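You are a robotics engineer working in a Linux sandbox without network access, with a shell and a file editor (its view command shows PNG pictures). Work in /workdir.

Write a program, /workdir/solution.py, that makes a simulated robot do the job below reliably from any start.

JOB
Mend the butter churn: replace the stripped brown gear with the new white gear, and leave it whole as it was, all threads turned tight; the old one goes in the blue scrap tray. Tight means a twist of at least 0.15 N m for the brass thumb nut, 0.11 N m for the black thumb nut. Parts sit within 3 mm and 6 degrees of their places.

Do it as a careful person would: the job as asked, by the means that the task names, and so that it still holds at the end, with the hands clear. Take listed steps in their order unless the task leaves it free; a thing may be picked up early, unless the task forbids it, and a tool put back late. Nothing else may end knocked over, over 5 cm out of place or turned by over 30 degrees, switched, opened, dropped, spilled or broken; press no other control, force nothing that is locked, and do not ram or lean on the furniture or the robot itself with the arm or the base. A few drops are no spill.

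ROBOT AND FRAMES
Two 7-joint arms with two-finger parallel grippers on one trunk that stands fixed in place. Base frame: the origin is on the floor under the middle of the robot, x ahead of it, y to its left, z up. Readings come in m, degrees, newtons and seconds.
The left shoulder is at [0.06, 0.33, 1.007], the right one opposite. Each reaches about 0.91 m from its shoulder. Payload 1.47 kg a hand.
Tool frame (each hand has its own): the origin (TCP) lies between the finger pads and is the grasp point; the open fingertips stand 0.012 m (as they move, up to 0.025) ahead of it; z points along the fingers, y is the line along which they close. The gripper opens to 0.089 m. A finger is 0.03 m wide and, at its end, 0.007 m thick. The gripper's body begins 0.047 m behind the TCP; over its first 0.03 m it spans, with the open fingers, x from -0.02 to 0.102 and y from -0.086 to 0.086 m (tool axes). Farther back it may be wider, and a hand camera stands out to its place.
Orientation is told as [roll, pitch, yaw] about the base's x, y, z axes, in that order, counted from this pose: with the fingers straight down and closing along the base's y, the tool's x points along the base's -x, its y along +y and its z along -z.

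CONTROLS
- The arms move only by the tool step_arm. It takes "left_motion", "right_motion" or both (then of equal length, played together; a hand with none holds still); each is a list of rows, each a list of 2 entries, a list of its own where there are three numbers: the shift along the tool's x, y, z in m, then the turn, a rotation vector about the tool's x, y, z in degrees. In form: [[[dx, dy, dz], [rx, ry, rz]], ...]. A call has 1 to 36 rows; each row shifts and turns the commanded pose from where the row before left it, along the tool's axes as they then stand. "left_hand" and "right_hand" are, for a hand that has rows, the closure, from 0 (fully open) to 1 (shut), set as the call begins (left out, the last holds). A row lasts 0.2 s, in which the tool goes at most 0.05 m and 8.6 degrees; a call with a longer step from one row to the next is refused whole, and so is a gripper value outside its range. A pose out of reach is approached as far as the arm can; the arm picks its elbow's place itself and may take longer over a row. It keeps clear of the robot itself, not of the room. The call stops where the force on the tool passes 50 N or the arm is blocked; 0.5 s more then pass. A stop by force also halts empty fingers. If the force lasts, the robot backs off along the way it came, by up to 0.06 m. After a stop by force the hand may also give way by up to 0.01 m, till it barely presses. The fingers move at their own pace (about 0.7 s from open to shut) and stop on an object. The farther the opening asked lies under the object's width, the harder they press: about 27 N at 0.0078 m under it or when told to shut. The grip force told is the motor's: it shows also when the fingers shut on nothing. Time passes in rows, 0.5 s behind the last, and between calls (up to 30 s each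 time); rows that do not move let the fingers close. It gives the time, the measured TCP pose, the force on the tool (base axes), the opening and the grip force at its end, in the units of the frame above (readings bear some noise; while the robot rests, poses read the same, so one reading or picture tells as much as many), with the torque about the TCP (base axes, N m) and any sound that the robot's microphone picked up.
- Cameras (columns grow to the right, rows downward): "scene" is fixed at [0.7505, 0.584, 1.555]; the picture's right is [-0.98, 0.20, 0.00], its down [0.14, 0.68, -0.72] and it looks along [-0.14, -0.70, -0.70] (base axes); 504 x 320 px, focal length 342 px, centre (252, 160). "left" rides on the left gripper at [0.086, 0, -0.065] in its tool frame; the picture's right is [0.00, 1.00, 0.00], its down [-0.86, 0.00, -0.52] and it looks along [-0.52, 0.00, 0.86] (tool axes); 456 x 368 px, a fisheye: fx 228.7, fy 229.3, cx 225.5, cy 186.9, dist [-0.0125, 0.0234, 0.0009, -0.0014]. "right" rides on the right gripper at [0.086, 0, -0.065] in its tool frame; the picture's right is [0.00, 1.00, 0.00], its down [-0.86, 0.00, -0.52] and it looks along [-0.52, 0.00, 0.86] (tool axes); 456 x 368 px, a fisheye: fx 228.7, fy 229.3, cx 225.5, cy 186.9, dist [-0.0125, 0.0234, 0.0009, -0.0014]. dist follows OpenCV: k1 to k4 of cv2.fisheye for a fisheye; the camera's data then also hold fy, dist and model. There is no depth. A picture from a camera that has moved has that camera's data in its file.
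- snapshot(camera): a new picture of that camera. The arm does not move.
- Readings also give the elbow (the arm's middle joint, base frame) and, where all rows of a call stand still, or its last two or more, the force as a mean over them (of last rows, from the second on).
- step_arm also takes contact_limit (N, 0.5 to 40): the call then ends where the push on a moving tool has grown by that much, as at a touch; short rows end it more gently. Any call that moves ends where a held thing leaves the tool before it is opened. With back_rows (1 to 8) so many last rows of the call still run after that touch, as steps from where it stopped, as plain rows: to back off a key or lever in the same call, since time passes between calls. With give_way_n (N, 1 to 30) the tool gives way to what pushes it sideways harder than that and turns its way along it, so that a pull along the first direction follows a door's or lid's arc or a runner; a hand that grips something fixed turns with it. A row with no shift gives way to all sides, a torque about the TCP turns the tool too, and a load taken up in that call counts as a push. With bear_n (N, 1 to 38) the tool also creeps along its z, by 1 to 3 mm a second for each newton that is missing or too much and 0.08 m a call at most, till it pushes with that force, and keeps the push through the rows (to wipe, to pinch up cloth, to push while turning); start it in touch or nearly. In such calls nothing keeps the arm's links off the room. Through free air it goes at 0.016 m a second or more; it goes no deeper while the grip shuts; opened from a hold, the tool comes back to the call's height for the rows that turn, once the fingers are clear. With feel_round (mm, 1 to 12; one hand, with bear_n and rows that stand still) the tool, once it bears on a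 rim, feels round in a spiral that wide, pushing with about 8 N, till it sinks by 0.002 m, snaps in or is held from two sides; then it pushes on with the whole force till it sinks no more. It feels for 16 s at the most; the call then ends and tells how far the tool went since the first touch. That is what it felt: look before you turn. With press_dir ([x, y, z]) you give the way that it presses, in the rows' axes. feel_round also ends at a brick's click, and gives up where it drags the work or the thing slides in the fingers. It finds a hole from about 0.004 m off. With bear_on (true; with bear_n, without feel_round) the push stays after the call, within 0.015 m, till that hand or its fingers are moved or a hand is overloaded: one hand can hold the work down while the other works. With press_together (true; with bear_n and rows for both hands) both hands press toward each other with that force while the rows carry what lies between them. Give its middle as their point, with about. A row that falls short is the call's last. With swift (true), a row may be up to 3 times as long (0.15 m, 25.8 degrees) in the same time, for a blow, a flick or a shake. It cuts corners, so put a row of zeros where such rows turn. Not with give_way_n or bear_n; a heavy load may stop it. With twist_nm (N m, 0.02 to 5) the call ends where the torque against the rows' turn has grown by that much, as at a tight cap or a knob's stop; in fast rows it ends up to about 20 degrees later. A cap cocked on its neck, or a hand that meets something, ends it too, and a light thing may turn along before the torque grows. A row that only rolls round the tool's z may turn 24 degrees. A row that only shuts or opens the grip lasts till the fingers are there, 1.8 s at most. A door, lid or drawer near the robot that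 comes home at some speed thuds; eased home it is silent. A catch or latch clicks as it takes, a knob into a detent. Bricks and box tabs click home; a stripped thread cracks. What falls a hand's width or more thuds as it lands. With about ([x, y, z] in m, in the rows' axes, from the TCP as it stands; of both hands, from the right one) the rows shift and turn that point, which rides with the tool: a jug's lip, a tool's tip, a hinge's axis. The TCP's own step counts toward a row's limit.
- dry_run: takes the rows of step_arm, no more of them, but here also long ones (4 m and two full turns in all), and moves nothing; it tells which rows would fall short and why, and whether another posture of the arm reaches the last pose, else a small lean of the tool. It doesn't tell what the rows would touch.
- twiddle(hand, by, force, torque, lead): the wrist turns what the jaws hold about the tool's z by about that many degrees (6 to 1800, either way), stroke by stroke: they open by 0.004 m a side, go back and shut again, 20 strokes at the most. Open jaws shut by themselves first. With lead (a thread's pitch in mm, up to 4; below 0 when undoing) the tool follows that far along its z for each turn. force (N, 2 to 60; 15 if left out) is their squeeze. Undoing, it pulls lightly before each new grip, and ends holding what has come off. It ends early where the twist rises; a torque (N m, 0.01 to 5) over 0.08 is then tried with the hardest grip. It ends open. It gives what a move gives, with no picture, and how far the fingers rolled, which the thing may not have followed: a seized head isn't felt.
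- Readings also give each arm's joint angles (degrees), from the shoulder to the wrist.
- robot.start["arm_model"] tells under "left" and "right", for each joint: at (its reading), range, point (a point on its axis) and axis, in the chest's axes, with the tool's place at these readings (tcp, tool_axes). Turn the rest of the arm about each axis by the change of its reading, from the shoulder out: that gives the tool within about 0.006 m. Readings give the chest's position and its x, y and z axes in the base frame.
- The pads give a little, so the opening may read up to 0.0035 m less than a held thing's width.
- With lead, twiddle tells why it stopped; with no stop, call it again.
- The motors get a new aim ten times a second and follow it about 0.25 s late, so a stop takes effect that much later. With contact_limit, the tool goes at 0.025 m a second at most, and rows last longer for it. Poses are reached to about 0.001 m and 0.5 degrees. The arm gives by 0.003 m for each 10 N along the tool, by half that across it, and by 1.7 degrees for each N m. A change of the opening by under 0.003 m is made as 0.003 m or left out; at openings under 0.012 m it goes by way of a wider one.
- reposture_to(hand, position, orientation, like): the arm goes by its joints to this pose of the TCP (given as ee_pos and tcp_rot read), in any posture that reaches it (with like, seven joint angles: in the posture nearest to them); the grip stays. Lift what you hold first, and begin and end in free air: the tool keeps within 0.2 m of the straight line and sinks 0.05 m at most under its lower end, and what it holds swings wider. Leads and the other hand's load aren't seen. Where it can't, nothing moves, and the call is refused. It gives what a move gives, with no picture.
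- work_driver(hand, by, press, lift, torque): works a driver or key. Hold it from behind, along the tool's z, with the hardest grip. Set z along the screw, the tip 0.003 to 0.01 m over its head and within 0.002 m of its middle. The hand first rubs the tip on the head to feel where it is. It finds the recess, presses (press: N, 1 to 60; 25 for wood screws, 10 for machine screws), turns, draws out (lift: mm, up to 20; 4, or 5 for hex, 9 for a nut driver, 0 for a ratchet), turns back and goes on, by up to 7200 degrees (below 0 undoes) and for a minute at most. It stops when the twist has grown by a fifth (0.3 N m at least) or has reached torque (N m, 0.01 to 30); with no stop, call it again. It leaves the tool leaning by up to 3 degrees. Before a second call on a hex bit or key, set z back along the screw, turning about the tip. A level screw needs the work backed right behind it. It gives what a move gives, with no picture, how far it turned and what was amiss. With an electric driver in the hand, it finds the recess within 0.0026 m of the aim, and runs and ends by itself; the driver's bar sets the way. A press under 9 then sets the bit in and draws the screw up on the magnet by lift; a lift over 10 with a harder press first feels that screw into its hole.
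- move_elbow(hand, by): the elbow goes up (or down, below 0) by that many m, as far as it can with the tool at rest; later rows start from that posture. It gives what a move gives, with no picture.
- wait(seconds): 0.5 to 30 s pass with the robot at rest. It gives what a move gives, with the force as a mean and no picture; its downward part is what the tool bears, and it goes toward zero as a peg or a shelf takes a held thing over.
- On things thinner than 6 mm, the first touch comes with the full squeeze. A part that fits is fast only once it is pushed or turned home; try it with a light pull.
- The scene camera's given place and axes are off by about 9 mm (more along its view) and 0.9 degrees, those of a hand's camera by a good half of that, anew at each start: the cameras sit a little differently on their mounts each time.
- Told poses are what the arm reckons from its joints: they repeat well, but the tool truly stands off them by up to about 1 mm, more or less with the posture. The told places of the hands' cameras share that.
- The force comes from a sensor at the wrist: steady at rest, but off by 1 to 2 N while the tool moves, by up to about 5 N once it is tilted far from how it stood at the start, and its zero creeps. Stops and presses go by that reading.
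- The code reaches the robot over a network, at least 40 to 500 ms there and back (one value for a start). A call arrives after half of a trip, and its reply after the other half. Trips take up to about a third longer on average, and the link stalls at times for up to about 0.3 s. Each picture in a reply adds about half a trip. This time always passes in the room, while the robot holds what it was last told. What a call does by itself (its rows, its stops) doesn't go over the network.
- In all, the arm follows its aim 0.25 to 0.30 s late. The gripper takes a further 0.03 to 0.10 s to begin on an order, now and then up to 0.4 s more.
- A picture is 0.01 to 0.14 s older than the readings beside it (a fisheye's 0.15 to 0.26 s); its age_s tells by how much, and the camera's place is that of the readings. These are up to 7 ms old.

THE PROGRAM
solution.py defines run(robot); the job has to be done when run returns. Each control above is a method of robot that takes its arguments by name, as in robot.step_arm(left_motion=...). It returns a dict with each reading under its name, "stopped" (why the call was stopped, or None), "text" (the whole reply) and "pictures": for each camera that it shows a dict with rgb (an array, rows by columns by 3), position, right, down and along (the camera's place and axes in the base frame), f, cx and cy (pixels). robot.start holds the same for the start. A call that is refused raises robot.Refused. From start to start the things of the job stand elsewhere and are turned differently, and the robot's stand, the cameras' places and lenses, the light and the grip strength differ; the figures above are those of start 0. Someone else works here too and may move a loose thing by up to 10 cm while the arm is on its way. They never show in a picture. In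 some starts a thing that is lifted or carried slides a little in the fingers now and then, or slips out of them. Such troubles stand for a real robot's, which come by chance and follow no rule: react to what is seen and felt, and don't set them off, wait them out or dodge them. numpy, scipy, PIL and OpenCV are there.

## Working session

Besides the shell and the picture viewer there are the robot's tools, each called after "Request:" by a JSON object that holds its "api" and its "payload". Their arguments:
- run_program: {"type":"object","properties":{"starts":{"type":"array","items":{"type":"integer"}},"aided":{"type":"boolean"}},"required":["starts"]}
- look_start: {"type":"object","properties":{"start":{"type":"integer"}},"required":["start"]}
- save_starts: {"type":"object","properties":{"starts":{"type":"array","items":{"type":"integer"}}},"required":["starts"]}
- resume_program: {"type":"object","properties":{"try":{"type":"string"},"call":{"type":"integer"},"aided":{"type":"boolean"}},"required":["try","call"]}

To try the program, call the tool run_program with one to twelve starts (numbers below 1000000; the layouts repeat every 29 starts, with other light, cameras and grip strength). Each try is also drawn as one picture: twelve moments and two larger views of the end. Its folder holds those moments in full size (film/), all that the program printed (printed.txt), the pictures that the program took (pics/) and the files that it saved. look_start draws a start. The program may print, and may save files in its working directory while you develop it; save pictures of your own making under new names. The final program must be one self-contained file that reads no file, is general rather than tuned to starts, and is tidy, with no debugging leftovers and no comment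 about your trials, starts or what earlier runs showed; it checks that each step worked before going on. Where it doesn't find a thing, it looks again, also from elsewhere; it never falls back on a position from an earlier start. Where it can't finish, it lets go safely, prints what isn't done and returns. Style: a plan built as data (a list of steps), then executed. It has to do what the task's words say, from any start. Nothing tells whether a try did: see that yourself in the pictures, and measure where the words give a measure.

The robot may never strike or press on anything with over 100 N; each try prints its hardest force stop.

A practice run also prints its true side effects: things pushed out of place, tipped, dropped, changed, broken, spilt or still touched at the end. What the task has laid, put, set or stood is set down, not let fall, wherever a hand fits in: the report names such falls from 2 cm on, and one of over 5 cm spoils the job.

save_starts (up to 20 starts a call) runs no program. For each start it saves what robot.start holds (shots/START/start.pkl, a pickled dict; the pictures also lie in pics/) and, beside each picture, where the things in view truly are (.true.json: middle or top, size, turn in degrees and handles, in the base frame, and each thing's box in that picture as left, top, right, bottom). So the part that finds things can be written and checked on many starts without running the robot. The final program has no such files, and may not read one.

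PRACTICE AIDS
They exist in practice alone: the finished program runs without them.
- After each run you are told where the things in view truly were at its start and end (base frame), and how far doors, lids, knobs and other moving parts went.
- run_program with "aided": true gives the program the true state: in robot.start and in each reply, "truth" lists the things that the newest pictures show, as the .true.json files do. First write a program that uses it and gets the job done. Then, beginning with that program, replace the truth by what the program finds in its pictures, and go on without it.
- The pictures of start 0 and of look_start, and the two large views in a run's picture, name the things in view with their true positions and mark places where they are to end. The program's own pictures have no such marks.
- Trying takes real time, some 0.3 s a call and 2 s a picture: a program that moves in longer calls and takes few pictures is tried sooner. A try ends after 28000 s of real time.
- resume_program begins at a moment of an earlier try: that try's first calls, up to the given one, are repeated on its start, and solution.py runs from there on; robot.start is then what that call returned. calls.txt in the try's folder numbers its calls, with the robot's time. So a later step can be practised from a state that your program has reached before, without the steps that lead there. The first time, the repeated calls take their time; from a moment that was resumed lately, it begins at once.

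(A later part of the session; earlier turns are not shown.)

```bash
cd /workdir && cat src/b_things.py src/d_vision.py
```

```text
# ---------------------------------------------------------------- the things of the job


@dataclass(frozen=True)
class Solid:
    """An upright prism with rounded corners; its middle lies x along the thing's own axis."""
    x: float
    length: float
    width: float
    corner: float
    bottom: float
    top: float

    def outline(self, spacing):
        """Points round its outline, and their outward normals."""
        a, b, r = self.length / 2 - self.corner, self.width / 2 - self.corner, self.corner
        corners = np.array([(a, -b, 0), (a, b, 0), (-a, b, 0), (-a, -b, 0), (a, -b, 0)])
        points, normals = [], []
        for k, (start, end) in enumerate(zip(corners, corners[1:])):
            side, arc = (int(np.ceil(length / spacing - 1e-6)) for length in (norm(end - start), np.pi / 2 * r))
            points += [start + (end - start) * (i + 0.5) / side for i in range(side)] + [end] * arc
            normals += [90.0 * k] * side + [90.0 * (k + (i + 0.5) / arc) for i in range(arc)]
        normals = heading(np.array(normals))
        return np.array(points) + r * normals + [self.x, 0.0, 0.0], normals

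    def shell(self, spacing):
        ring = self.outline(spacing)[0]
        return np.vstack([ring + self.bottom * UP, ring + self.top * UP])

    def distance(self, points):
        """Signed distance of points that are given in the thing's frame."""
        x = np.abs(points[..., 0] - self.x) - self.length / 2 + self.corner
        y = np.abs(points[..., 1]) - self.width / 2 + self.corner
        flat = np.hypot(np.maximum(x, 0), np.maximum(y, 0)) + np.minimum(np.maximum(x, y), 0) - self.corner
        high = np.maximum(points[..., 2] - self.top, self.bottom - points[..., 2])
        return np.hypot(np.maximum(flat, 0), np.maximum(high, 0)) + np.minimum(np.maximum(flat, high), 0)


def cylinder(diameter, bottom, top, x=0.0):
    return Solid(x, diameter, diameter, diameter / 2, bottom, top)


@dataclass(frozen=True)
class Mark:
    """A coloured piece of a thing, as the cameras see it."""
    solid: Solid
    colour: str
    weight: float = 1.0     # its part in the thing's score; below 0 where the colour is missing
    edge: str = "solid"     # the edge that stands out: all the "solid", its "far" side, its "top" face, or none


@dataclass(frozen=True)
class Lie:
    """A way in which a part can come to rest: spun about its own z, then tipped over toward its x."""
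    tip: float
    spin: float = 0.0
    grip: tuple = (0.0, 0.0, 0.0)       # where the fingers take it then, in its own frame


@dataclass(eq=False)
class Thing:
    name: str
    solids: tuple
    marks: tuple
    round: bool = False
    width: float = 0.0      # between the fingers, which take it round its own origin
    grip_z: float = 0.0     # height of the TCP over its foot
    slack: float = 0.012    # how far it can slide down between the fingers
    seat: tuple = ()        # x and z of its foot on the churn
    lift: float = 0.0       # how far it rises from its seat till it is free
    face: tuple = ()        # x and z of a point of its top that fingertips can touch
    lies: tuple = ()        # how it can lie after a fall, other than on its foot
    pitch: float = 0.0
    tight: float = 0.0
    where: str = "churn"    # or "table", "hand", "tray", "lost"
    place: np.ndarray = None

    @property
    def height(self):
        return max(solid.top for solid in self.solids)

    @property
    def tall(self):
        return self.height > 2 * self.radius

    @property
    def radius(self):
        return max(abs(solid.x) + solid.length / 2 for solid in self.solids)

    def shell(self, spacing):
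        return np.vstack([solid.shell(spacing) for solid in self.solids])

    def distance(self, points):
        points = (points - self.place[:3]) @ yawed(self.place[3])
        return np.min([solid.distance(points) for solid in self.solids], 0)


STUD_X, POST_X = -0.0315, 0.0315
JAR, LID = Solid(0.0, 0.116, 0.116, 0.025, 0.0, 0.135), cylinder(0.098, 0.135, 0.154)
HOUSING = Solid(0.0065, 0.108, 0.058, 0.011, 0.154, 0.172)
COVERED = Solid(0.0065, 0.108, 0.058, 0.011, 0.172, 0.182)
HANDLE = Solid(-0.092, 0.07, 0.018, 0.0, 0.15, 0.168)
STUD, POST = cylinder(0.005, 0.182, 0.191, STUD_X), cylinder(0.006, 0.172, 0.230, POST_X)
TRAY, TRAY_FLOOR = Solid(0.0, 0.11, 0.09, 0.014, 0.0, 0.022), 0.004
DISC, SHAFT = cylinder(0.047, 0.0, 0.008), cylinder(0.0205, 0.008, 0.045)
SQUARE = Solid(0.0, 0.014, 0.014, 0.0, 0.045, 0.060)
COVER = Solid(0.0, 0.108, 0.058, 0.011, 0.0, 0.010)
HUB, ARM = cylinder(0.03, 0.0, 0.019), Solid(0.036, 0.042, 0.014, 0.0, 0.0, 0.009)
KNOB = cylinder(0.02, 0.012, 0.042, 0.067)
BRASS, BLACK = cylinder(0.024, 0.0, 0.015), cylinder(0.025, 0.0, 0.016)


def make_things():
    gear = dict(solids=(DISC, SHAFT, SQUARE), round=True, width=0.0205, grip_z=0.046, slack=0.024,
                seat=(POST_X, 0.160), lift=0.070, face=(0.0, SQUARE.top), lies=(Lie(108.0, 0.0, (0.0, 0.0, 0.035)),))
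    bore = Mark(cylinder(0.0093, SQUARE.top, SQUARE.top), "black", 0.0, "top")
    nut = dict(round=True, grip_z=0.028, lift=0.009, lies=(Lie(90.0, 0.0, (0.0, 0.0, 0.008)),))
    by_knob = (KNOB.x, 0.0, 0.037)
    opened = (Mark(HOUSING, "red", 1.3, "far"), Mark(cylinder(DISC.width, 0.16, HOUSING.top, POST_X), "red", -0.4, ""))
    things = [
        Thing("churn", (JAR, LID, HOUSING, HANDLE, STUD, POST), opened, width=0.058, grip_z=0.184, where="table"),
        Thing("tray", (TRAY,), (Mark(TRAY, "blue"),), where="table"),
        Thing("white gear", marks=(Mark(DISC, "grey"), bore), where="table", **gear),
        Thing("brown gear", marks=(Mark(DISC, "amber"), bore), **gear),
        Thing("cover", (COVER,), (Mark(COVER, "red"), Mark(cylinder(0.016, 0.0, 0.005, 0.025), "red", -0.2, "")),
              width=0.058, grip_z=0.0235, slack=0.009, seat=(HOUSING.x, HOUSING.top), lift=0.058,
              face=(-0.011, COVER.top)),
        Thing("crank", (HUB, ARM, KNOB), (Mark(HUB, "grey", 0.5, "top"), Mark(ARM, "grey", 0.3, "top"),
                                          Mark(KNOB, "amber", 0.4)),
              width=0.03, grip_z=0.028, seat=(POST_X, 0.202), lift=0.028, face=(0.0, HUB.top),
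              lies=(Lie(90.0, 90.0, by_knob), Lie(90.0, -90.0, by_knob), Lie(160.0, 180.0, (0.0, 0.0, 0.01)))),
        Thing("brass nut", (BRASS,), (Mark(BRASS, "brass"),), width=0.024, seat=(STUD_X, 0.182),
              face=(0.0, BRASS.top), pitch=0.0008, tight=0.15, **nut),
        Thing("black nut", (BLACK,), (Mark(BLACK, "black"),), width=0.025, seat=(POST_X, 0.221),
              face=(0.0, BLACK.top), pitch=0.001, tight=0.11, **nut)]
    return {thing.name: thing for thing in things}
# ---------------------------------------------------------------- seeing

# Colours are told against the table's wood.  Each has a contrast, for edges, and a share from 0 to 1, for areas.
COLOURS = {
    "red": ((1, -1, 0), lambda r, g, b: ramp(1 - g / r, 0.14, 0.26) * ramp(b / g, 0.6, 0.85)),
    "blue": ((-1, 0, 1), lambda r, g, b: ramp(1 - r / g, 0.13, 0.22) * ramp(1 - r / b, 0.3, 0.4)),
    "brass": ((0, 1, -1), lambda r, g, b: ramp(1 - b / g, 0.18, 0.32)),
    "amber": ((1, 0, -1), lambda r, g, b: ramp(1 - b / g, 0.04, 0.11)),
    "grey": ((-1, 0, 1), lambda r, g, b: ramp(1 - r / b, 0.05, 0.13) * ramp(r / g, 0.7, 0.85)),
    "black": ((-1, 0, 0), lambda r, g, b: ramp(r, 0.85, 0.6) * COLOURS["grey"][1](r, g, b)),
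    "wood": ((0, 0, 0), lambda r, g, b: ramp(0.11 - np.hypot(1 - r / g, 1 - b / g), 0.0, 0.06))}
CAMERA_SLANT = 31.2     # between the hand camera's view and the fingers
FREE_VIEW = 40.0        # the fingers hide what lies farther than this from their own direction
MOUNT_SPREAD = [0.005] * 3 + [0.5] * 3 + [0.3]


def wood_colour(rgb):
    """The colour of the largest warm area of a picture."""
    pixels = cv2.blur(rgb, (5, 5))[::4, ::4].reshape(-1, 3)
    pixels = pixels[(pixels[:, 1] > 50) & (pixels[:, 1] > 0.72 * pixels[:, 0]) & (pixels[:, 2] > 0.6 * pixels[:, 1])]
    hues = pixels[:, ::2] / pixels[:, 1:2]
    warmth = hues[:, 0] - hues[:, 1]
    chosen = warmth > np.quantile(warmth, 0.8)
    for _ in range(4):
        chosen = norm(hues - np.median(hues[chosen], 0)) < 0.06
    hue = np.median(hues[chosen], 0)
    return np.median(pixels[chosen, 1]) * np.array([hue[0], 1.0, hue[1]])


class View:
    """A picture of a hand's camera.

    The mount corrects the camera's told place: a shift, a turn and the pixels by which blur eats into outlines.
    """

    def __init__(self, picture, mount, free=FREE_VIEW):
        self.picture, self.mount, self.free = picture, mount, free
        self.position = np.array(picture["position"])
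        self.axes = Rotation.from_matrix(np.array([picture[k] for k in ("right", "down", "along")]).T).as_matrix()
        rgb = picture["rgb"].astype(np.float32)
        self.tint = (rgb / wood_colour(rgb)).astype(np.float32)
        self.hidden = np.zeros(rgb.shape[:2], np.uint8)

    @property
    def eye(self):
        return self.position + self.axes @ self.mount[:3]

    def rays(self, points):
        return (points - self.eye) @ self.axes @ turned(self.mount[3:6])

    def pixels(self, points):
        rays, lens = self.rays(points), self.picture
        angle = np.arctan2(norm(rays[..., :2]), rays[..., 2])
        radius = angle * np.polyval([*lens["dist"][::-1], 1.0], angle ** 2)
        return unit(rays[..., :2]) * radius[..., None] * [lens["f"], lens["fy"]] + [lens["cx"], lens["cy"]]

    def shows(self, points):
        rays = self.rays(points)
        inside = norm(rays[..., :2]) < 1.6 * rays[..., 2]
        inside &= CAMERA_SLANT + np.degrees(np.arctan2(rays[..., 1], rays[..., 2])) < self.free
        return inside & (read(1.0 - self.hidden, self.pixels(points)) > 0.99)

    def silhouette(self, shells):
        """What these convex bodies cover in the picture."""
        mask = np.zeros_like(self.hidden)
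        for shell in shells:
            if np.all(self.rays(shell)[:, 2] > 0):
                cv2.fillConvexPoly(mask, cv2.convexHull((8 * self.pixels(shell)).astype(np.int32)), 1, shift=3)
        return mask

    def hide(self, things):
        """Marks what these things cover, so that it isn't taken for something else."""
        shells = [placed(solid.shell(0.005), thing.place) for thing in things for solid in thing.solids]
        self.hidden = cv2.dilate(self.silhouette(shells), np.ones((5, 5), np.uint8))

    def contrast(self, colour):
        return self.tint @ np.array(COLOURS[colour][0], np.float32)

    def share(self, colour):
        return COLOURS[colour][1](*cv2.split(cv2.GaussianBlur(self.tint, (0, 0), 0.8) + 0.03))

    def plan(self, colour, cells):
        """The share of a colour at each of these points, and 0 where they can't be seen."""
        return read(self.share(colour), self.pixels(cells)) * self.shows(cells)


def read(image, pixels):
    """The image's values between its pixels, and 0 outside it."""
    return ndimage.map_coordinates(image, [pixels[..., 1], pixels[..., 0]], order=1, output=np.float32)


def search(views, marks, cells, yaws, allowed=True):
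    """The score and the place, among level cells and yaws, at which the marks stand out best."""
    marks = [mark for mark in marks if mark.weight]
    cell = cells[1, 0, 0] - cells[0, 0, 0]
    half = np.ceil((max(abs(mark.solid.x) + mark.solid.length / 2 for mark in marks) + 0.015) / cell) * cell
    window = grid([-half] * 2, [half + cell / 2] * 2, cell)
    plans = [[view.plan(mark.colour, cells + mark.solid.top * UP) for mark in marks] for view in views]
    best = (-np.inf, None)
    for yaw in yaws:
        scores = np.zeros((len(views),) + cells.shape[:2])
        for k, mark in enumerate(marks):
            distance = mark.solid.distance(window @ yawed(yaw) + mark.solid.top * UP)
            inside, ring = distance <= 1e-9, (distance > 0.003) & (distance < 0.014)
            kernel = mark.weight * (inside / inside.sum() - (mark.weight > 0) * ring / ring.sum())
            scores += [cv2.filter2D(plan[k], -1, kernel, borderType=cv2.BORDER_CONSTANT) for plan in plans]
        score = (0.7 * scores.max(0) + 0.3 * scores.mean(0)) * allowed
        at = np.unravel_index(np.argmax(score), score.shape)
        best = max(best, (score[at], np.r_[cells[at], yaw]), key=lambda pair: pair[0])
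    return best


def edges(view, marks, place, span):
    """Rows of: outline point in the thing's frame, the edge found near it, the edge's normal and its weight."""
    turn, found = yawed(place[3]), []
    steps = np.arange(-span - 1.0, span + 1.01, 0.25)
    for mark in (mark for mark in marks if mark.edge):
        points, normals = mark.solid.outline(min(0.002, mark.solid.length / 8))
        facing = np.sum(normals * ((view.eye - place[:3]) @ turn - points), 1) > 0
        points[:, 2] = np.where(facing & (mark.edge == "solid"), mark.solid.bottom, mark.solid.top)
        world = placed(points, place)
        pixels = view.pixels(world)
        along = unit(view.pixels(world + 1e-4 * np.cross(UP, normals) @ turn.T) - pixels)
        across = np.stack([-along[:, 1], along[:, 0]], 1)
        profile = read(view.contrast(mark.colour), pixels[:, None] + steps[:, None] * across[:, None])
        fall = ndimage.gaussian_filter1d(profile, 3.0, axis=1, order=1, mode="nearest") * (4 if mark.weight < 0 else -4)
        peak = 1 + np.argmax(fall[:, 1:-1] * (1 - 0.4 * (steps[1:-1] / steps[-1]) ** 2), 1)
        before, top, after = (fall[np.arange(len(peak)), peak + k] for k in (-1, 0, 1))
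        bend = np.minimum(before + after - 2 * top, -1e-9)
        offset = steps[peak] + 0.25 * np.clip((before - after) / (2 * bend), -1, 1)
        weight = ramp(top, 0.01, 0.05) * (np.abs(offset) <= span)
        seen = view.shows(world) & ~(facing & (mark.edge == "far"))
        found.append(np.c_[points, pixels + offset[:, None] * across, across, weight][seen])
    return np.vstack(found)


def fit(views, marks, place, free=(0, 1, 3), spans=(5, 3, 1.5), seen=()):
    """Moves a place till the marks' outlines lie on edges; gives it, and the share of the outlines that does so.

    Given the places at which the views have each seen the thing, it begins there and corrects their mount too.
    """
    free, start, place, mount = list(free), place, place.copy(), views[0].mount
    scale = np.r_[np.array([0.01, 0.01, 0.01, 10.0])[free], MOUNT_SPREAD if seen else []]

    def misses(x):
        place[free] = start[free] + (x * scale)[:len(free)]
        if seen:
            mount[:] = (x * scale)[len(free):]
        return np.concatenate([np.sum((view.pixels(placed(e[:, :3], place)) - e[:, 3:5]) * e[:, 5:7], 1)
                               for view, e in zip(views, found)]) - mount[6]

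    x = np.r_[np.zeros(len(free)), mount if seen else []] / scale
    for span, places in zip(spans, [seen] + [()] * len(spans)):
        found = [edges(view, marks, at, span) for view, at in zip(views, places or [place] * len(views))]
        weights = np.concatenate([e[:, 7] for e in found])
        if weights.sum() < 6:
            return start, 0.0
        x = least_squares(lambda x: np.r_[misses(x) * weights, 0.5 * x], x, loss="soft_l1", f_scale=0.15 * span).x
        off = misses(x)
    return place, float(np.mean((np.abs(off) < 1.2) * weights))


def best_lie(view, thing, ground):
    """The lie, and the place under its grip, at which a thing's silhouette best covers its colours on some ground."""
    def centre(mask):
        moments = cv2.moments(mask)
        return np.array([moments["m10"], moments["m01"]]) / max(moments["m00"], 1.0)

    patch = np.max([view.share(mark.colour) for mark in thing.marks if mark.weight > 0], 0)
    patch *= view.silhouette([ground]) * (1 - view.hidden)
    slope = np.diff(view.pixels(thing.place[:3] + 0.001 * np.tri(3, k=-1)), axis=0)
    best = (-1.0, None, None)
    for lie, yaw in product(thing.lies, np.arange(0.0, 360.0, 6.0)):
        turn = turned([0.0, lie.tip, 0.0]) @ yawed(lie.spin)
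        shells = [(solid.shell(0.004) - lie.grip) @ turn.T for solid in thing.solids]
        place, lowest = np.r_[thing.place[:3], yaw], np.vstack(shells)[:, 2].min()
        for _ in range(3):
            mask = view.silhouette([placed(shell - lowest * UP, place) for shell in shells])
            place[:2] += 0.001 * (centre(patch) - centre(mask)) @ np.linalg.inv(slope)
        overlap = np.minimum(mask, patch).sum() / max(np.maximum(mask, patch).sum(), 1.0)
        best = max(best, (overlap, lie, place), key=lambda entry: entry[0])
    return best[1:]


def shows_hole(view, nut):
    """Whether the middle of a nut's upper face is dark, as it is when the nut lies upside down."""
    def brightness(diameter):
        ring = placed(cylinder(diameter, nut.height, nut.height).shell(0.001), nut.place)
        return np.median(read(view.tint[..., 1], view.pixels(ring)))

    return brightness(0.002) < 0.6 * brightness(0.013)
```

```bash
cd /workdir && ls -t dev | head -60 && cat dev/env.py && ls -t /tmp/*.py | head -20 && ls runs | tail -30
```

```text
creeptail.py
byjar.py
fake.py
drift.py
knobtail.py
keep
upsets.py
droptail.py
inland.py
inland.sh
holds.py
shifttail.py
synth.py
walls.py
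check.py
logtail.py
env.py
elbows.py
lies.py
resume2.py
carries.py
sub.py
inserts3.py
inserts2.py
inserts.py
fakeall.sh
slides.py
short.py
tr.sh
x1.py
resume.py
collect1.py
build.py
layouts.py
lib.py
kin.py
mont.py
base.py
import pickle,sys,time,glob,os
exec(''.join(open(f).read() for f in sorted(glob.glob('/workdir/src/*.py'))))
np.set_printoptions(precision=4,suppress=True,linewidth=200)
def tr(entry,name):
    l=[t for t in entry['truth'] if t['name']==name]
    return l[0] if l else None
def draw(view,marks,place,span=1.5,scale=4,pad=12):
    e=edges(view,marks,place,span)
    px=view.pixels(e[:,:3]@yawed(place[3]).T+place[:3])
    if len(px)==0: return np.zeros((50,50,3),'u1')
    lo=np.maximum(px.min(0).astype(int)-pad,0); hi=px.max(0).astype(int)+pad
    im=cv2.resize(np.ascontiguousarray(view.picture['rgb'][lo[1]:hi[1],lo[0]:hi[0],::-1]),None,fx=scale,fy=scale,interpolation=cv2.INTER_CUBIC)
    for p,q,w in zip(px,e[:,3:5],e[:,7]):
        cv2.circle(im,tuple(((p-lo+0.5)*scale*16).astype(int)),20,(0,255,0),-1,cv2.LINE_AA,4)
        if w>0.3: cv2.circle(im,tuple(((q-lo+0.5)*scale*16).astype(int)),14,(255,0,0),-1,cv2.LINE_AA,4)
    return im
def sheet(ims,path='/tmp/m.png',width=2000):
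    rows=[[]]
    for im in ims:
        if sum(i.shape[1] for i in rows[-1])+im.shape[1]>width and rows[-1]: rows.append([])
        rows[-1].append(im)
    H=sum(max(i.shape[0] for i in r) for r in rows); W=np.zeros((H,max(sum(i.shape[1] for i in r) for r in rows),3),'u1'); y=0
    for r in rows:
        x=0
        for i in r: W[y:y+i.shape[0],x:x+i.shape[1]]=i; x+=i.shape[1]
        y+=max(i.shape[0] for i in r)
    cv2.imwrite(path,W)
def logs(pattern='02[456]_start*'):
    for d in sorted(glob.glob('/workdir/runs/'+pattern)):
        if os.path.exists(d+'/log.pkl'): yield d.split('start')[-1], pickle.load(open(d+'/log.pkl','rb'))
def true_place(log,name):
    """place of a thing from the first entry that lists it"""
    for e in log:
        if name=='churn':
            a,b=tr(e,'brass thumb nut'),tr(e,'black thumb nut')
            if a and b: return np.r_[(np.array(a['centre'][:2])+b['centre'][:2])/2,0.74,a['yaw']]
        elif tr(e,name): t=tr(e,name); return np.r_[(t.get('centre') or t['top'])[:2],0.74,t['yaw']]
def top_view(job,label='',k=2.6,extra=()):
    r=job.room; im=np.full(r.open.shape+(3,),255,'u1'); im[r.inland>0]=(170,205,225); im[r.open<0]=(150,150,150)
    im=cv2.resize(im,None,fx=k,fy=k,interpolation=cv2.INTER_NEAREST)
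    P=lambda p: (((p[...,:2]-MAP_LOW)/CELL+0.5)*k)[...,::-1].astype(np.int32)
    col={'churn':(0,0,200),'tray':(200,80,0),'white gear':(255,255,255),'brown gear':(0,80,140),'cover':(0,0,255),'crank':(90,90,90),'brass nut':(0,190,230),'black nut':(0,0,0)}
    for t in job.things.values():
        if t.where!='churn':
            for so in t.solids:
                q=P(placed(so.outline(0.004)[0],t.place)); cv2.fillPoly(im,[q],col[t.name]); cv2.polylines(im,[q],True,(0,0,0))
    for h in (job.left,job.right):
        cv2.circle(im,tuple(map(int,P(h.shoulder))),int(0.72/CELL*k),(0,160,0)); cv2.circle(im,tuple(map(int,P(h.aim))),4,(255,0,255),-1)
    for p in extra: cv2.circle(im,tuple(map(int,P(p))),2,(0,120,0),-1)
    im=np.ascontiguousarray(im[int(30*k):int(185*k),int(55*k):int(305*k)][::-1,::-1]); cv2.putText(im,label,(5,20),0,0.6,(0,0,0),2); return im
class _Start:
    def __init__(self,start): self.start=start
def job_at(run,step,cls=None,robot=None):
    n,S=pickle.load(open(f'/workdir/runs/{run}/ckpt.pkl','rb'))[step]; d=pickle.load(open(f'/workdir/runs/{run}/log.pkl','rb'))
    job=(cls or Job)((robot or _Start)(d['start'])); vars(job).update(S['job']); vars(job.room).update(S['room'])
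    for n,s in S['things'].items():
        for k in ('where','place'): setattr(job.things[n],k,s[k])
    for side in ('left','right'):
        h=getattr(job,side); vars(h).update(S[side]); h.held=h.held and job.things[h.held]
    return job,d['log']
/tmp/v.py
/tmp/res.py
/tmp/dbg.py
/tmp/dbg2.py
/tmp/e.py
/tmp/t342.py
/tmp/v342.py
/tmp/e4.py
/tmp/t2.py
/tmp/e3.py
/tmp/e2.py
/tmp/t1.py
/tmp/e1.py
/tmp/moves.py
/tmp/ins.py
/tmp/d157.py
/tmp/cal.py
/tmp/cv.py
/tmp/t140.py
/tmp/rp.py
060_start1029
060_start1030
060_start1031
060_start1032
060_start1033
060_start1034
060_start1035
061_start1028
061_start1032
061_start1034
061_start1035
062_start1036
062_start1037
062_start1038
062_start1039
062_start1040
062_start1041
062_start1042
062_start1043
062_start1044
062_start1045
062_start1046
062_start1047
063_start1039
063_start346
063_start347
064_start1039
064_start348
064_start349
065_start348
```

```bash
cd /workdir && cat src/a_head.py src/c_hand.py src/e_room.py
```

```text
"""Mends the butter churn: takes it apart, swaps the gear and puts it together again.

Lengths are in m, angles in degrees.  A hand's pose is (x, y, z, yaw, lean x, lean y), where the lean
tells how far the fingers point away from straight down.  A thing's place is (x, y, z of its foot, yaw).
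"""
from contextlib import suppress
from dataclasses import dataclass, replace
from itertools import islice, product

import cv2
import numpy as np
from scipy import ndimage
from scipy.optimize import least_squares
from scipy.spatial.transform import Rotation


class Trouble(Exception):
    """A step did not work."""


# ---------------------------------------------------------------- geometry

FINGERS_DOWN = np.diag([-1.0, 1.0, -1.0])
UP = np.array([0.0, 0.0, 1.0])


def norm(v):
    return np.linalg.norm(v, axis=-1)


def unit(v):
    return v / np.maximum(norm(v), 1e-9)[..., None]


def dot(a, b):
    return np.sum(a * b, -1, keepdims=True)


def wrap(angle, period=360.0):
    return (angle + period / 2) % period - period / 2


def heading(yaw):
    a = np.radians(yaw)
    return np.stack([np.cos(a), np.sin(a), np.zeros_like(a)], -1)


def bearing(v):
    return np.degrees(np.arctan2(v[..., 1], v[..., 0]))


def turned(rotvec):
    return Rotation.from_rotvec(rotvec, degrees=True).as_matrix()


def yawed(yaw):
    return turned(np.multiply.outer(yaw, UP))


def axes_of(pose):
    """The tool's axes, as columns, at one pose or at many."""
    lean = np.stack([pose[..., 5], -pose[..., 4], np.zeros_like(pose[..., 4])], -1)
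    return turned(lean) @ yawed(pose[..., 3]) @ FINGERS_DOWN


def pose_of(position, axes, near_yaw):
    z = axes[:, 2]
    lean = unit(z[:2]) * np.degrees(np.arctan2(norm(z[:2]), -z[2]))
    upright = turned([-lean[1], lean[0], 0.0]) @ axes @ FINGERS_DOWN
    return np.r_[position, near_yaw + wrap(bearing(upright[:, 0]) - near_yaw), lean]


def tool_pose(position, yaw, tilt=0.0):
    """Poses with a level closing line; a tilt swings the fingers toward the camera's side."""
    yaw = np.asarray(yaw, float)
    lean = -np.asarray(tilt, float)[..., None] * heading(yaw)[..., :2]
    return np.concatenate([position, yaw[..., None], lean], -1)


def shifted(pose, dx=0.0, dy=0.0, dz=0.0, yaw=0.0):
    return pose + np.array([dx, dy, dz, yaw, 0.0, 0.0])


def point_of(place, x=0.0, z=0.0):
    """The point x along a thing's own axis and z over its foot."""
    return place[..., :3] + x * heading(place[..., 3]) + z * UP


def placed(points, place):
    """Points of a thing's frame in the base frame."""
    return points @ yawed(place[3]).T + place[:3]


def backed(poses, distance):
    """The poses drawn back along their fingers."""
    return poses - distance * np.concatenate([axes_of(poses)[..., 2], np.zeros_like(poses[..., :3])], -1)


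def grid(low, high, cell, z=0.0):
    x, y = (np.arange(a, b, cell) for a, b in zip(low[:2], high[:2]))
    return np.stack(np.broadcast_arrays(x[:, None], y[None], z), -1)


def ramp(value, low, high):
    return np.clip((value - low) / (high - low), 0, 1)


def bell(value, spread):
    return np.exp(-0.5 * (value / spread) ** 2)


def sampled(poses, step, turn):
    """Poses along the straight legs between the given ones, without the first."""
    out = []
    for a, b in zip(poses, poses[1:]):
        angle = np.hypot(b[3] - a[3], norm(b[4:] - a[4:]))
        count = int(np.ceil(max(norm(b[:3] - a[:3]) / step, angle / turn, 1e-6)))
        out += [a + (b - a) * (i + 1) / count for i in range(count)]
    return np.array(out)


def tips_ahead(opening):
    """How far the fingertips stand ahead of the TCP."""
    return float(np.interp(opening, [0.0, 0.022, 0.036, 0.06, 0.089], [0.0247, 0.025, 0.0243, 0.0212, 0.0126]))


# ---------------------------------------------------------------- a hand and its arm

FULL_OPENING = 0.0888
STILL = [[0.0, 0.0, 0.0], [0.0, 0.0, 0.0]]
CAMERA_AT = np.array([0.086, 0.0, -0.065])
WRIST_RANGE = 155.0
BULGE = (0.085, 0.047)      # offset and radius with which the forearm stands out sideways at elbow and wrist
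ELBOW_ROOM = 0.013
NO_LOAD = np.zeros((0, 4))


def load_of(thing, place, pose):
    """Small balls, in the tool's axes, round a thing that is held at this pose."""
    points = (placed(thing.shell(0.012), place) - pose[:3]) @ axes_of(pose)
    return np.c_[points, np.full(len(points), 0.001)]


class Hand:
    """Moves one hand, keeps track of its commanded pose and knows the arm's shape."""

    def __init__(self, robot, side):
        self.robot, self.side, self.reply = robot, side, robot.start
        self.sign = 1.0 if side == "left" else -1.0
        self.model = robot.start["arm_model"][side]
        self.chest = np.array(robot.start["chest position"])
        points, tcp = np.array(self.model["point"]), np.array(self.model["tcp"])
        self.shoulder = points[0] + self.chest
        self.upper, self.fore = norm(points[3] - points[0]), norm(points[4] - points[3])
        self.length = float((tcp - points[4]) @ np.array(self.model["tool_axes"][2]))
        self.offset = np.sqrt(norm(tcp - points[4]) ** 2 - self.length ** 2)
        self.rest = tool_pose(np.r_[self.shoulder[:2] + [0.33, -0.05 * self.sign], self.shoulder[2] + 0.12], 180.0)
        self.aim = self.rest.copy()
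        self.aim = self.pose
        self.mount, self.calibrated = np.zeros(7), False
        self.held, self.hold, self.way, self.load = None, None, None, NO_LOAD
        self.dead_ends = np.zeros((0, 6))       # poses to which it has found no way

    def reading(self, name):
        return np.array(self.reply[f"{self.side}_{name}"], float)

    @property
    def pose(self):
        axes = Rotation.from_euler("xyz", self.reading("tcp_rot"), degrees=True).as_matrix() @ FINGERS_DOWN
        return pose_of(self.reading("ee_pos"), axes, self.aim[3])

    @property
    def opening(self):
        return float(self.reading("gripper_width"))

    def outward(self, position):
        """The yaw at which the wrist is in the middle of its range, with the camera facing the robot."""
        return 180.0 + bearing(position[..., :3] - self.shoulder)

    def wrist_yaw(self, position, yaw):
        middle = self.outward(position)
        return middle + wrap(yaw - middle)

    def shuns(self, poses):
        """For many poses: whether they lie close to a dead end."""
        return np.any(norm((poses[:, None] - self.dead_ends) * [1, 1, 1, 0.001, 0.004, 0.004]) < 0.025, 1)

    def take(self, thing, way):
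        """Notes where in the hand a thing lies, from its place and the hand's pose."""
        pose = self.pose
        self.held, self.way, thing.where = thing, way, "hand"
        self.hold = np.r_[(thing.place[:3] - pose[:3]) @ yawed(pose[3]), thing.place[3] - pose[3]]
        self.load = load_of(thing, thing.place, pose)

    def give_up(self, where):
        """Notes that the held thing is now elsewhere, at the place where the hand has it."""
        self.held.place, self.held.where = self.held_place, where
        self.held, self.load = None, NO_LOAD

    @property
    def held_place(self):
        pose = self.pose
        return np.r_[placed(self.hold[:3], pose), pose[3] + self.hold[3]]

    def pose_for(self, place, yaw):
        """The pose, at a yaw of the hand, that brings the held thing's foot to a place."""
        return tool_pose(place[:3] - yawed(yaw) @ self.hold[:3], yaw, self.way.tilt)

    def play(self, rows, opening=None, **options):
        if opening is not None:
            options[f"{self.side}_hand"] = float(np.clip(1 - opening / FULL_OPENING, 0, 1))
        self.reply = self.robot.step_arm(**{f"{self.side}_motion": rows}, **options)
        return self.reply["stopped"]

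    def move(self, *poses, step=0.035, turn=8.0, settle=0, opening=None, **options):
        """Goes through the poses; tells why it stopped, if it did.  Rows are cut to the robot's resolution."""
        targets = sampled([self.aim, *poses], step, turn)
        for first in range(0, len(targets), 32):
            chunk, rows = targets[first:first + 32], []
            start, position, axes = self.aim, self.aim[:3], axes_of(self.aim)
            for target in chunk:
                shift = np.round(axes.T @ (target[:3] - position), 4)
                rotvec = np.round(Rotation.from_matrix(axes.T @ axes_of(target)).as_rotvec(degrees=True), 1)
                position, axes = position + axes @ shift, axes @ turned(rotvec)
                rows.append([shift.tolist(), rotvec.tolist()])
            last = first + 32 >= len(targets)
            stopped = self.play(rows + [STILL] * (settle if last else 0), opening, **options)
            self.aim = pose_of(position, axes, chunk[-1][3])
            if stopped:
                self.resume_from(np.vstack([start, chunk]))
                return stopped
            if last:
                error = self.pose - self.aim
                astray = norm(error[:3]) > 0.003 or norm(error[3:]) > 1.5
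                self.aim = self.aim + error * (1.0 if astray else 0.3 if settle and not options else 0.0)
        return None

    def resume_from(self, path):
        """After a stop the commanded pose lies on the path as far as the tool got, or is the measured one."""
        path = sampled(list(path), 0.0002, 1.0)
        self.aim = path[np.argmin(norm(path[:, :3] - self.reading("ee_pos")))]
        if "row's line" not in self.reply["text"] or norm(self.aim[:3] - self.pose[:3]) > 0.003:
            self.aim = self.pose

    def feel(self, dz, force, step=0.003):
        """Goes up or down slowly; tells whether it met something."""
        return bool(self.move(shifted(self.aim, dz=dz), step=step, contact_limit=force))

    def grip(self, opening):
        self.play([STILL], opening)
        return self.opening

    def comply(self, rows, **options):
        """Stands for so many rows and gives way to what the fingers close on or push in."""
        self.play([STILL] * rows, give_way_n=1, **options)
        self.aim = self.pose

    def roll(self, yaw, rate=23.0, settle=0, **options):
        """Rolls the upright hand to a yaw; tells whether it was stopped."""
        count = int(np.ceil(abs(yaw - self.aim[3]) / rate)) or 1
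        turns = np.diff(np.round(np.linspace(0, self.aim[3] - yaw, count + 1), 1))
        rows = [[[0.0, 0.0, 0.0], [0.0, 0.0, float(turn)]] for turn in turns]
        before = self.reading("joint angles")[6]
        stopped = self.play(rows + [STILL] * settle, **options)
        if stopped or options:
            self.aim = shifted(self.aim, yaw=self.sign * (self.reading("joint angles")[6] - before))
            self.aim = self.pose    # its yaw counts whole turns as the wrist's joint does
        else:
            self.aim = shifted(self.aim, yaw=-turns.sum())
        return bool(stopped)

    def chain(self, joints, pose):
        """At these joint angles: a point on each joint's axis, the axes, the TCP, and its way and turn to a pose."""
        turn, shift, points, axes = np.eye(3), self.chest, [], []
        for angle, at, point, axis in zip(joints, *(np.array(self.model[k]) for k in ("at", "point", "axis"))):
            points, axes = points + [turn @ point + shift], axes + [turn @ axis]
            step = turned(unit(axis) * (angle - at))
            turn, shift = turn @ step, turn @ (point - step @ point) + shift
        tcp, tool = turn @ self.model["tcp"] + shift, turn @ np.array(self.model["tool_axes"]).T
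        miss = np.r_[pose[:3] - tcp, Rotation.from_matrix(axes_of(pose) @ tool.T).as_rotvec()]
        return np.array(points), np.array(axes), tcp, miss

    def posture(self, pose, twist, near):
        """The joint angles, near the given ones, that reach a pose with the upper arm's joint at a twist."""
        def misses(change):
            return np.r_[self.chain(near + change, pose)[3], 1e-3 * (near[2] + change[2] - twist), 1e-5 * change]

        return near + least_squares(misses, np.zeros(7)).x

    def reposture(self, pose, joints):
        angles = Rotation.from_matrix(axes_of(pose) @ FINGERS_DOWN).as_euler("xyz", degrees=True)
        self.reply = self.robot.reposture_to(hand=self.side, position=pose[:3].tolist(), orientation=angles.tolist(),
                                             like=joints.tolist())
        self.aim = pose.copy()
        if norm(self.pose[:3] - pose[:3]) > 0.01:
            self.aim = self.pose
            raise Trouble(f"the {self.side} arm did not get into its posture")

    def straighten(self):
        """Goes to the rest pose with the elbow up, in the plane of shoulder and wrist."""
        self.reposture(self.rest, self.posture(self.rest, 0.0, [0.0, -10.0, 0.0, 110.0, 0.0, 80.0, 0.0]))

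    def elbow_room(self, joints, poses, wall):
        """How far the forearm stays from the side wall, and the elbow from swinging wide, along these poses.

        The robot follows them with the least motion of its joints.
        """
        room = np.inf
        for pose in poses:
            points, axes, tcp, miss = self.chain(joints, pose)
            rates = np.c_[np.cross(axes, tcp - points), axes]
            joints = joints + np.degrees(rates @ np.linalg.solve(rates.T @ rates + 0.0004 * np.eye(6), miss))
            bulges = (points + BULGE[0] * self.sign * axes)[[3, 5]]
            aside = (points[3] - self.shoulder) @ unit(np.cross(UP, points[5] - self.shoulder))
            room = min(room, bulges[:, 1].min() - BULGE[1] - wall, 0.185 - abs(aside))
        return room

    def set_elbow(self, path, wall):
        """Turns the elbow about the resting tool first, if it would swing too far on a path; tells its room then."""
        poses, joints = sampled([self.aim, *path, path[-1]], 0.02, 5.0), self.reading("joint angles")
        room = self.elbow_room(joints, poses, wall)
        if room > ELBOW_ROOM:
            return room
        twists = joints[2] / 2 + np.arange(-40, 41, 10)
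        rooms = [self.elbow_room(self.posture(self.aim, twist, joints), poses, wall) for twist in twists]
        best = np.argmax(np.minimum(rooms, 2 * ELBOW_ROOM) - np.abs(twists - joints[2]) / 8000)
        if rooms[best] > room + 0.003:
            stages = int(abs(twists[best] - joints[2]) / 24) + 1      # in one long swing the tool would sag
            with suppress(self.robot.Refused):
                for twist in np.linspace(joints[2], twists[best], stages + 1)[1:]:
                    self.reposture(self.aim, self.posture(self.aim, twist, joints))
        return self.elbow_room(self.reading("joint angles"), poses, wall)

    def limbs(self, poses):
        """For many poses: how much reach is to spare, the wrist, the forearm's way and the wrist's outer side."""
        z = axes_of(poses)[:, :, 2]
        flange = poses[:, :3] - self.length * z
        forearm, side = unit(flange - self.shoulder) - 0.25 * UP, unit(np.cross(UP, flange - self.shoulder))
        for _ in range(4):
            hinge = np.cross(forearm, z)
            hinge = unit(hinge * np.sign(dot(hinge, side)) + 0.15 * (side - z * dot(side, z)))
            wrist = flange - self.offset * np.cross(z, hinge)
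            span = norm(wrist - self.shoulder)
            line = (wrist - self.shoulder) / span[:, None]
            cosine = (self.fore ** 2 + span ** 2 - self.upper ** 2) / (2 * self.fore * span)
            dip = (np.arccos(np.clip(cosine, -1, 1)) + 0.22)[:, None]
            forearm = line * np.cos(dip) - unit(UP - line * line[:, 2:]) * np.sin(dip)
        awkward = (dot(hinge, side)[:, 0] < 0.5) | (np.abs(poses[:, 3] - self.outward(poses)) > WRIST_RANGE + 10)
        return np.where(awkward, -1.0, self.upper + self.fore - span), wrist, forearm, self.sign * hinge

    def spheres(self, poses, opening, load):
        """For many poses: the reach to spare and balls that enclose arm, hand and load (in tool axes)."""
        spare, wrist, forearm, outer = self.limbs(poses)
        tip, half = tips_ahead(opening), opening / 2
        balls = [(0.093, 0, -0.075, 0.026), (0.06, 0, -0.105, 0.015), (-0.045, 0, -0.11, 0.027),
                 (0, 0, -0.17, 0.045), (0, 0, -0.21, 0.045), (0, 0, -0.25, 0.045), *load]
        for s in (1, -1):
            balls += [(x, s * (half + 0.004), tip - back, 0.008) for x in (-0.008, 0.008) for back in (0.008, 0.026)]
            balls += [(0, s * (half + 0.016), -0.03, 0.018), (0, s * (0.046 + half / 2), -0.058, 0.018),
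                      (0, s * 0.02, -0.08, 0.036), (0, s * 0.015, -0.12, 0.04)]
        balls = np.array(balls, float)
        centres = poses[:, None, :3] + np.einsum("nij,kj->nki", axes_of(poses), balls[:, :3])
        arm = np.array([(0, -0.015, 0.048), (0, 0.04, 0.05), (0, *BULGE), (0.06, 0.09, 0.035), (0.12, 0.075, 0.035),
                        (0.18, 0.035, 0.048), (0.25, 0, 0.056), (0.32, 0, 0.058)])
        limbs = wrist[:, None] - arm[:, :1] * forearm[:, None] + arm[:, 1:2] * outer[:, None]
        link = (wrist + poses[:, :3] - 0.18 * axes_of(poses)[:, :, 2])[:, None] / 2
        return spare, np.concatenate([centres, limbs, link], 1), np.r_[balls[:, 3], arm[:, 2], 0.045]


# ---------------------------------------------------------------- room to move

CELL = 0.005
MAP_LOW, MAP_HIGH = np.array([0.25, -1.0]), np.array([1.3, 1.0])
MARGIN = 0.015          # wanted between the arm and everything else
ROOMY = 0.012           # needed where the place can be chosen
LEAST_GAP = 0.003
ALL_ROUND = np.arange(0.0, 360.0, 10.0)


@dataclass(frozen=True)
class Grip:
    """A way to hold a thing: with the fingers tilted, and drawn back so that only their tips take it."""
    hand: Hand
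    tilt: float = 0.0
    back: float = 0.0

    @property
    def reach(self):
        """About how far from the shoulder it has a thing on the table."""
        return self.hand.upper + self.hand.fore + self.hand.offset - 0.012 + 0.22 * np.sin(np.radians(self.tilt))


class Room:
    """The table top and what stands on and round it; finds poses and paths that keep clear."""

    def __init__(self, things):
        self.things = things
        self.table_z = self.inland = self.open = self.wall = None
        self.reserved = []      # spots that had better stay free

    def cells(self):
        return grid(MAP_LOW, MAP_HIGH, CELL, self.table_z)

    def map_table(self, views):
        """Takes the wood that the views show for the table top.  Behind and beside it things may stand."""
        cells = self.cells()
        wood = np.max([view.plan("wood", cells) for view in views], 0) > 0.5
        labels, _ = ndimage.label(ndimage.binary_opening(wood, iterations=4))
        table = (labels == 1 + np.argmax(np.bincount(labels.ravel())[1:])).astype(np.uint8)
        hull = cv2.fillConvexPoly(np.zeros_like(table), cv2.convexHull(cv2.findNonZero(table)), 1)
        for thing in self.standing():
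            table[norm(cells[..., :2] - thing.place[:2]) < thing.radius + 0.025] = 1
        table = ndimage.binary_fill_holes(table & hull)
        beside = ~table.any(0) & table.any(1)[:, None]
        blocked = ~table & (np.maximum.accumulate(table, 0) | beside)
        self.inland = CELL * ndimage.distance_transform_edt(table)
        self.open = CELL * (ndimage.distance_transform_edt(~blocked) - ndimage.distance_transform_edt(blocked))
        self.wall = cells[0, table.sum(0) > 20, 1].min()

    @staticmethod
    def read(field, points):
        index = (points[..., :2] - MAP_LOW) / CELL
        return ndimage.map_coordinates(field, [index[..., 0], index[..., 1]], order=1, mode="nearest")

    def standing(self, ignore=()):
        return [thing for thing in self.things.values()
                if thing.place is not None and thing.where not in ("hand", "lost") and thing not in ignore]

    def gaps(self, hand, poses, opening, load, ignore=()):
        """For many poses: how far arm, hand and load stay from everything, and from the end of the reach."""
        spare, centres, radii = hand.spheres(poses, opening, load)
        height, fine = centres[..., 2] - self.table_z, radii < 0.01       # fingertips and load may touch the table
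        board = 0.94 * self.read(self.open, centres - 0.35 * height[..., None] * [1.0, 0.0, 0.0])
        gap = np.min([np.maximum(board, height - 0.3), centres[..., 1] - self.wall, height + 0.05 * fine], 0)
        for thing in self.standing(ignore):
            near = norm(centres - thing.place[:3] - thing.height / 2 * UP) < thing.radius + thing.height / 2 + 0.1
            gap[near] = np.minimum(gap[near], thing.distance(centres[near]))
        return np.minimum(np.minimum((gap - radii).min(1), 3 * spare), 0.05)

    def access(self, hand, poses, thing, load=NO_LOAD):
        """The gaps of open fingers that come down on a thing, or leave it, at these poses."""
        opening, tray = wide_for(thing), self.things["tray"]
        ignore = [thing, tray] if norm(poses[0, :2] - tray.place[:2]) < 0.02 else [thing]
        ways = np.vstack([poses, backed(poses, 0.03), backed(poses, 0.06), shifted(poses, dz=0.03)])
        return (self.gaps(hand, ways, opening, load, ignore) - hand.shuns(ways)).reshape(4, -1).min(0)

    def route(self, hand, goal, opening, ignore=(), rolling=False):
        """Poses that lead the hand to the goal by a short and clear way, or None.

        Where it can't leave or arrive as it is turned, it does so rolling from or to the middle of the wrist's range,
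        where a leaning hand comes into the arm's plane.
        """
        def gaps(poses):
            return self.gaps(hand, poses, opening, hand.load, ignore)

        def vias(pose):
            inward = unit(((hand.chest if rolling else hand.shoulder) - pose[:3]) * [1, 1, 0])
            heights = {max(pose[2], z) for z in (pose[2] + 0.02, *(self.table_z + np.arange(0.12, 0.45, 0.06)))}
            middle, turns = hand.outward(pose), [pose[3:]]
            if rolling:
                turns.append(np.r_[middle, pose[4:]])
            if rolling and norm(pose[4:]) > 20:
                turns += [tool_pose(pose[:3], middle, share * norm(pose[4:]))[3:] for share in (1.0, 0.3)]
            poses = np.array([np.r_[(pose[:3] + pull * inward)[:2], z, turn] for turn, z, pull
                              in product(turns, sorted({pose[2], *heights}), (0.0, 0.04, 0.09, 0.16))])
            return [0] + [k for k in np.flatnonzero(gaps(poses) > LEAST_GAP) if k], poses

        def length(a, b):
            return max(norm(b[:3] - a[:3]), 0.002 * norm(b[3:] - a[3:])) + 0.3 * norm(b[:3] - a[:3])

        def penalty(a, b):
            key = (a.tobytes(), b.tobytes())
            if key not in known:
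                poses = sampled([a, b], 0.01, 6.0)
                gap = gaps(poses)
                away = np.stack([norm(poses[:, :3] - end[:3]) for end in (start, goal)], 1)
                need = np.minimum(MARGIN, np.min(ends - 0.001 + 0.2 * away, 1))
                risky = np.any(gap < np.minimum(need, LEAST_GAP))
                by_edge = ramp(self.read(self.inland, poses), 0.12, 0.0).mean() * length(a, b) * bool(hand.held)
                known[key] = np.inf if risky else 40 * np.max(need - gap, initial=0) + 3 * by_edge
            return known[key]

        start, known, best = hand.aim, {}, (np.inf, None)
        ends = gaps(np.array([start, goal]))
        (firsts, leaving), (seconds, arriving) = vias(start), vias(goal)
        paths = [[start, leaving[i], arriving[k], goal] for i, k in product(firsts, seconds)]
        for cost, path in sorted(((sum(map(length, p, p[1:])), p) for p in paths), key=lambda pair: pair[0]):
            for a, b in [path[:2], path[2:], path[1:3]]:
                cost += penalty(a, b) if cost < best[0] else 0.0
            best = min(best, (cost, path[1:]), key=lambda pair: pair[0])
        return best[1] if best[1] or rolling else self.route(hand, goal, opening, ignore, rolling=True)

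    def viewpoint(self, hand, thing, points, yaw, height):
        """A pose, near a yaw, from which the hand's camera sees these points of a thing from about overhead."""
        target = (points.min(0) + points.max(0)) / 2
        radial = unit((target - hand.shoulder) * [1, 1, 0])
        turns = (*np.arange(-90, 91, 22.5), -135, 135, 180)
        turn, lean, aside, back, extra = np.array(list(product(
            turns, (0, 12, 24, 36), (0.02, 0.05, 0.09), (0, 0.04, 0.09, 0.15), (0, 0.04)))).T
        poses = np.c_[np.zeros((len(turn), 3)), hand.wrist_yaw(target, yaw + turn), lean[:, None] * radial[:2]]
        offset = -aside[:, None] * heading(poses[:, 3]) - back[:, None] * radial
        eyes = target + offset + (height + extra)[:, None] * UP
        poses[:, :3] = eyes - axes_of(poses) @ CAMERA_AT
        rays = np.einsum("nki,nij->nkj", points - eyes[:, None], axes_of(poses))
        angles = np.degrees(np.arctan2(-rays[..., 0], rays[..., 2]))
        cut = np.mean((angles < -11) | (angles > free_view(hand) - 2) | (np.abs(rays[..., 1]) > rays[..., 2]), 1)
        sight = points[None, ::4, None] + np.linspace(0, 1, 12)[:, None] * (eyes[:, None] - points[::4])[:, :, None]
        others = [t for t in self.standing([thing]) if thing.where != "churn" and t.name == "churn"]
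        hidden = sum(np.any(t.distance(sight) < 0.012, 2).mean(1) for t in others)
        cost = 8 * (cut + hidden + (np.abs(turn) > 90)) + 10 * norm(offset) + lean / 40 + np.abs(turn) / 60 + 5 * extra
        cost[(self.gaps(hand, poses, hand.opening, hand.load) < MARGIN) | hand.shuns(poses)] = np.inf
        if not np.isfinite(cost.min()):
            raise Trouble(f"the {hand.side} hand can't get a view of the {thing.name}")
        return poses[np.argmin(cost)]

    def grasp(self, grip, thing, place, need=ROOMY, yaws=ALL_ROUND):
        """The best pose with which a grip takes or leaves a thing at a place, and the room there; else None."""
        hand, yaws = grip.hand, grip.hand.wrist_yaw(place, np.asarray(yaws, float))
        poses = tool_pose(np.tile(point_of(place, z=thing.grip_z), (len(yaws), 1)), yaws, np.full(len(yaws), grip.tilt))
        poses = backed(poses, grip.back)
        tips = tips_ahead(thing.width) * np.cos(np.radians(grip.tilt)) + 0.015 * abs(np.sin(np.radians(grip.tilt)))
        poses[:, 2] = np.maximum(poses[:, 2], place[2] + tips + 0.002)
        gaps = self.access(hand, poses, thing, hand.load if hand.held is thing else NO_LOAD)
        best = np.argmax(np.minimum(gaps, 0.03) - np.abs(yaws - hand.outward(place)) / 18000 - (gaps < need))
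        return (poses[best], min(gaps[best], 0.03)) if gaps[best] >= need else (None, 0.0)

    def spots(self, thing, near, grips):
        """Free places on the table that these grips may reach, the best first."""
        spots = self.cells()[::3, ::3].reshape(-1, 3)
        inland = self.read(self.inland, spots) - 0.6 * thing.radius
        spare = np.min([grip.reach - norm(spots[:, :2] - grip.hand.shoulder[:2]) for grip in grips], 0)
        cost = 0.5 * norm(spots[:, :2] - near[:2]) + 12 * np.maximum(0.12 - inland, 0) ** 2
        cost += np.where((inland < 0.02) | (spare < 0), np.inf, 2 * np.maximum(0.035 - spare, 0))
        for spot in self.reserved:
            cost += 4 * np.maximum(0.1 + 0.6 * thing.radius - norm(spots - spot[:3]), 0)
        for other in self.standing([thing]):
            distance = np.min([other.distance(spots + z * UP) for z in (0.0, 0.16)], 0) - 0.6 * thing.radius
            wanted = 0.1 if other.height > 0.05 else 0.05
            cost += np.where(distance > 0.025, 2 * np.maximum(wanted - distance, 0), np.inf)
        best = np.argsort(cost)[:np.isfinite(cost).sum()]
        return np.c_[spots, np.zeros(len(spots))][np.r_[best[:80], best[80::3]]]


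def wide_for(thing):
    return min(thing.width + 0.026, 0.086)


def free_view(hand):
    """The angle from the fingers' direction up to which neither they nor their load hide the view."""
    rays = hand.load[:, :3] - CAMERA_AT
    return float(np.min(np.degrees(np.arctan2(-rays[:, 0], rays[:, 2])) - 2, initial=FREE_VIEW))
```

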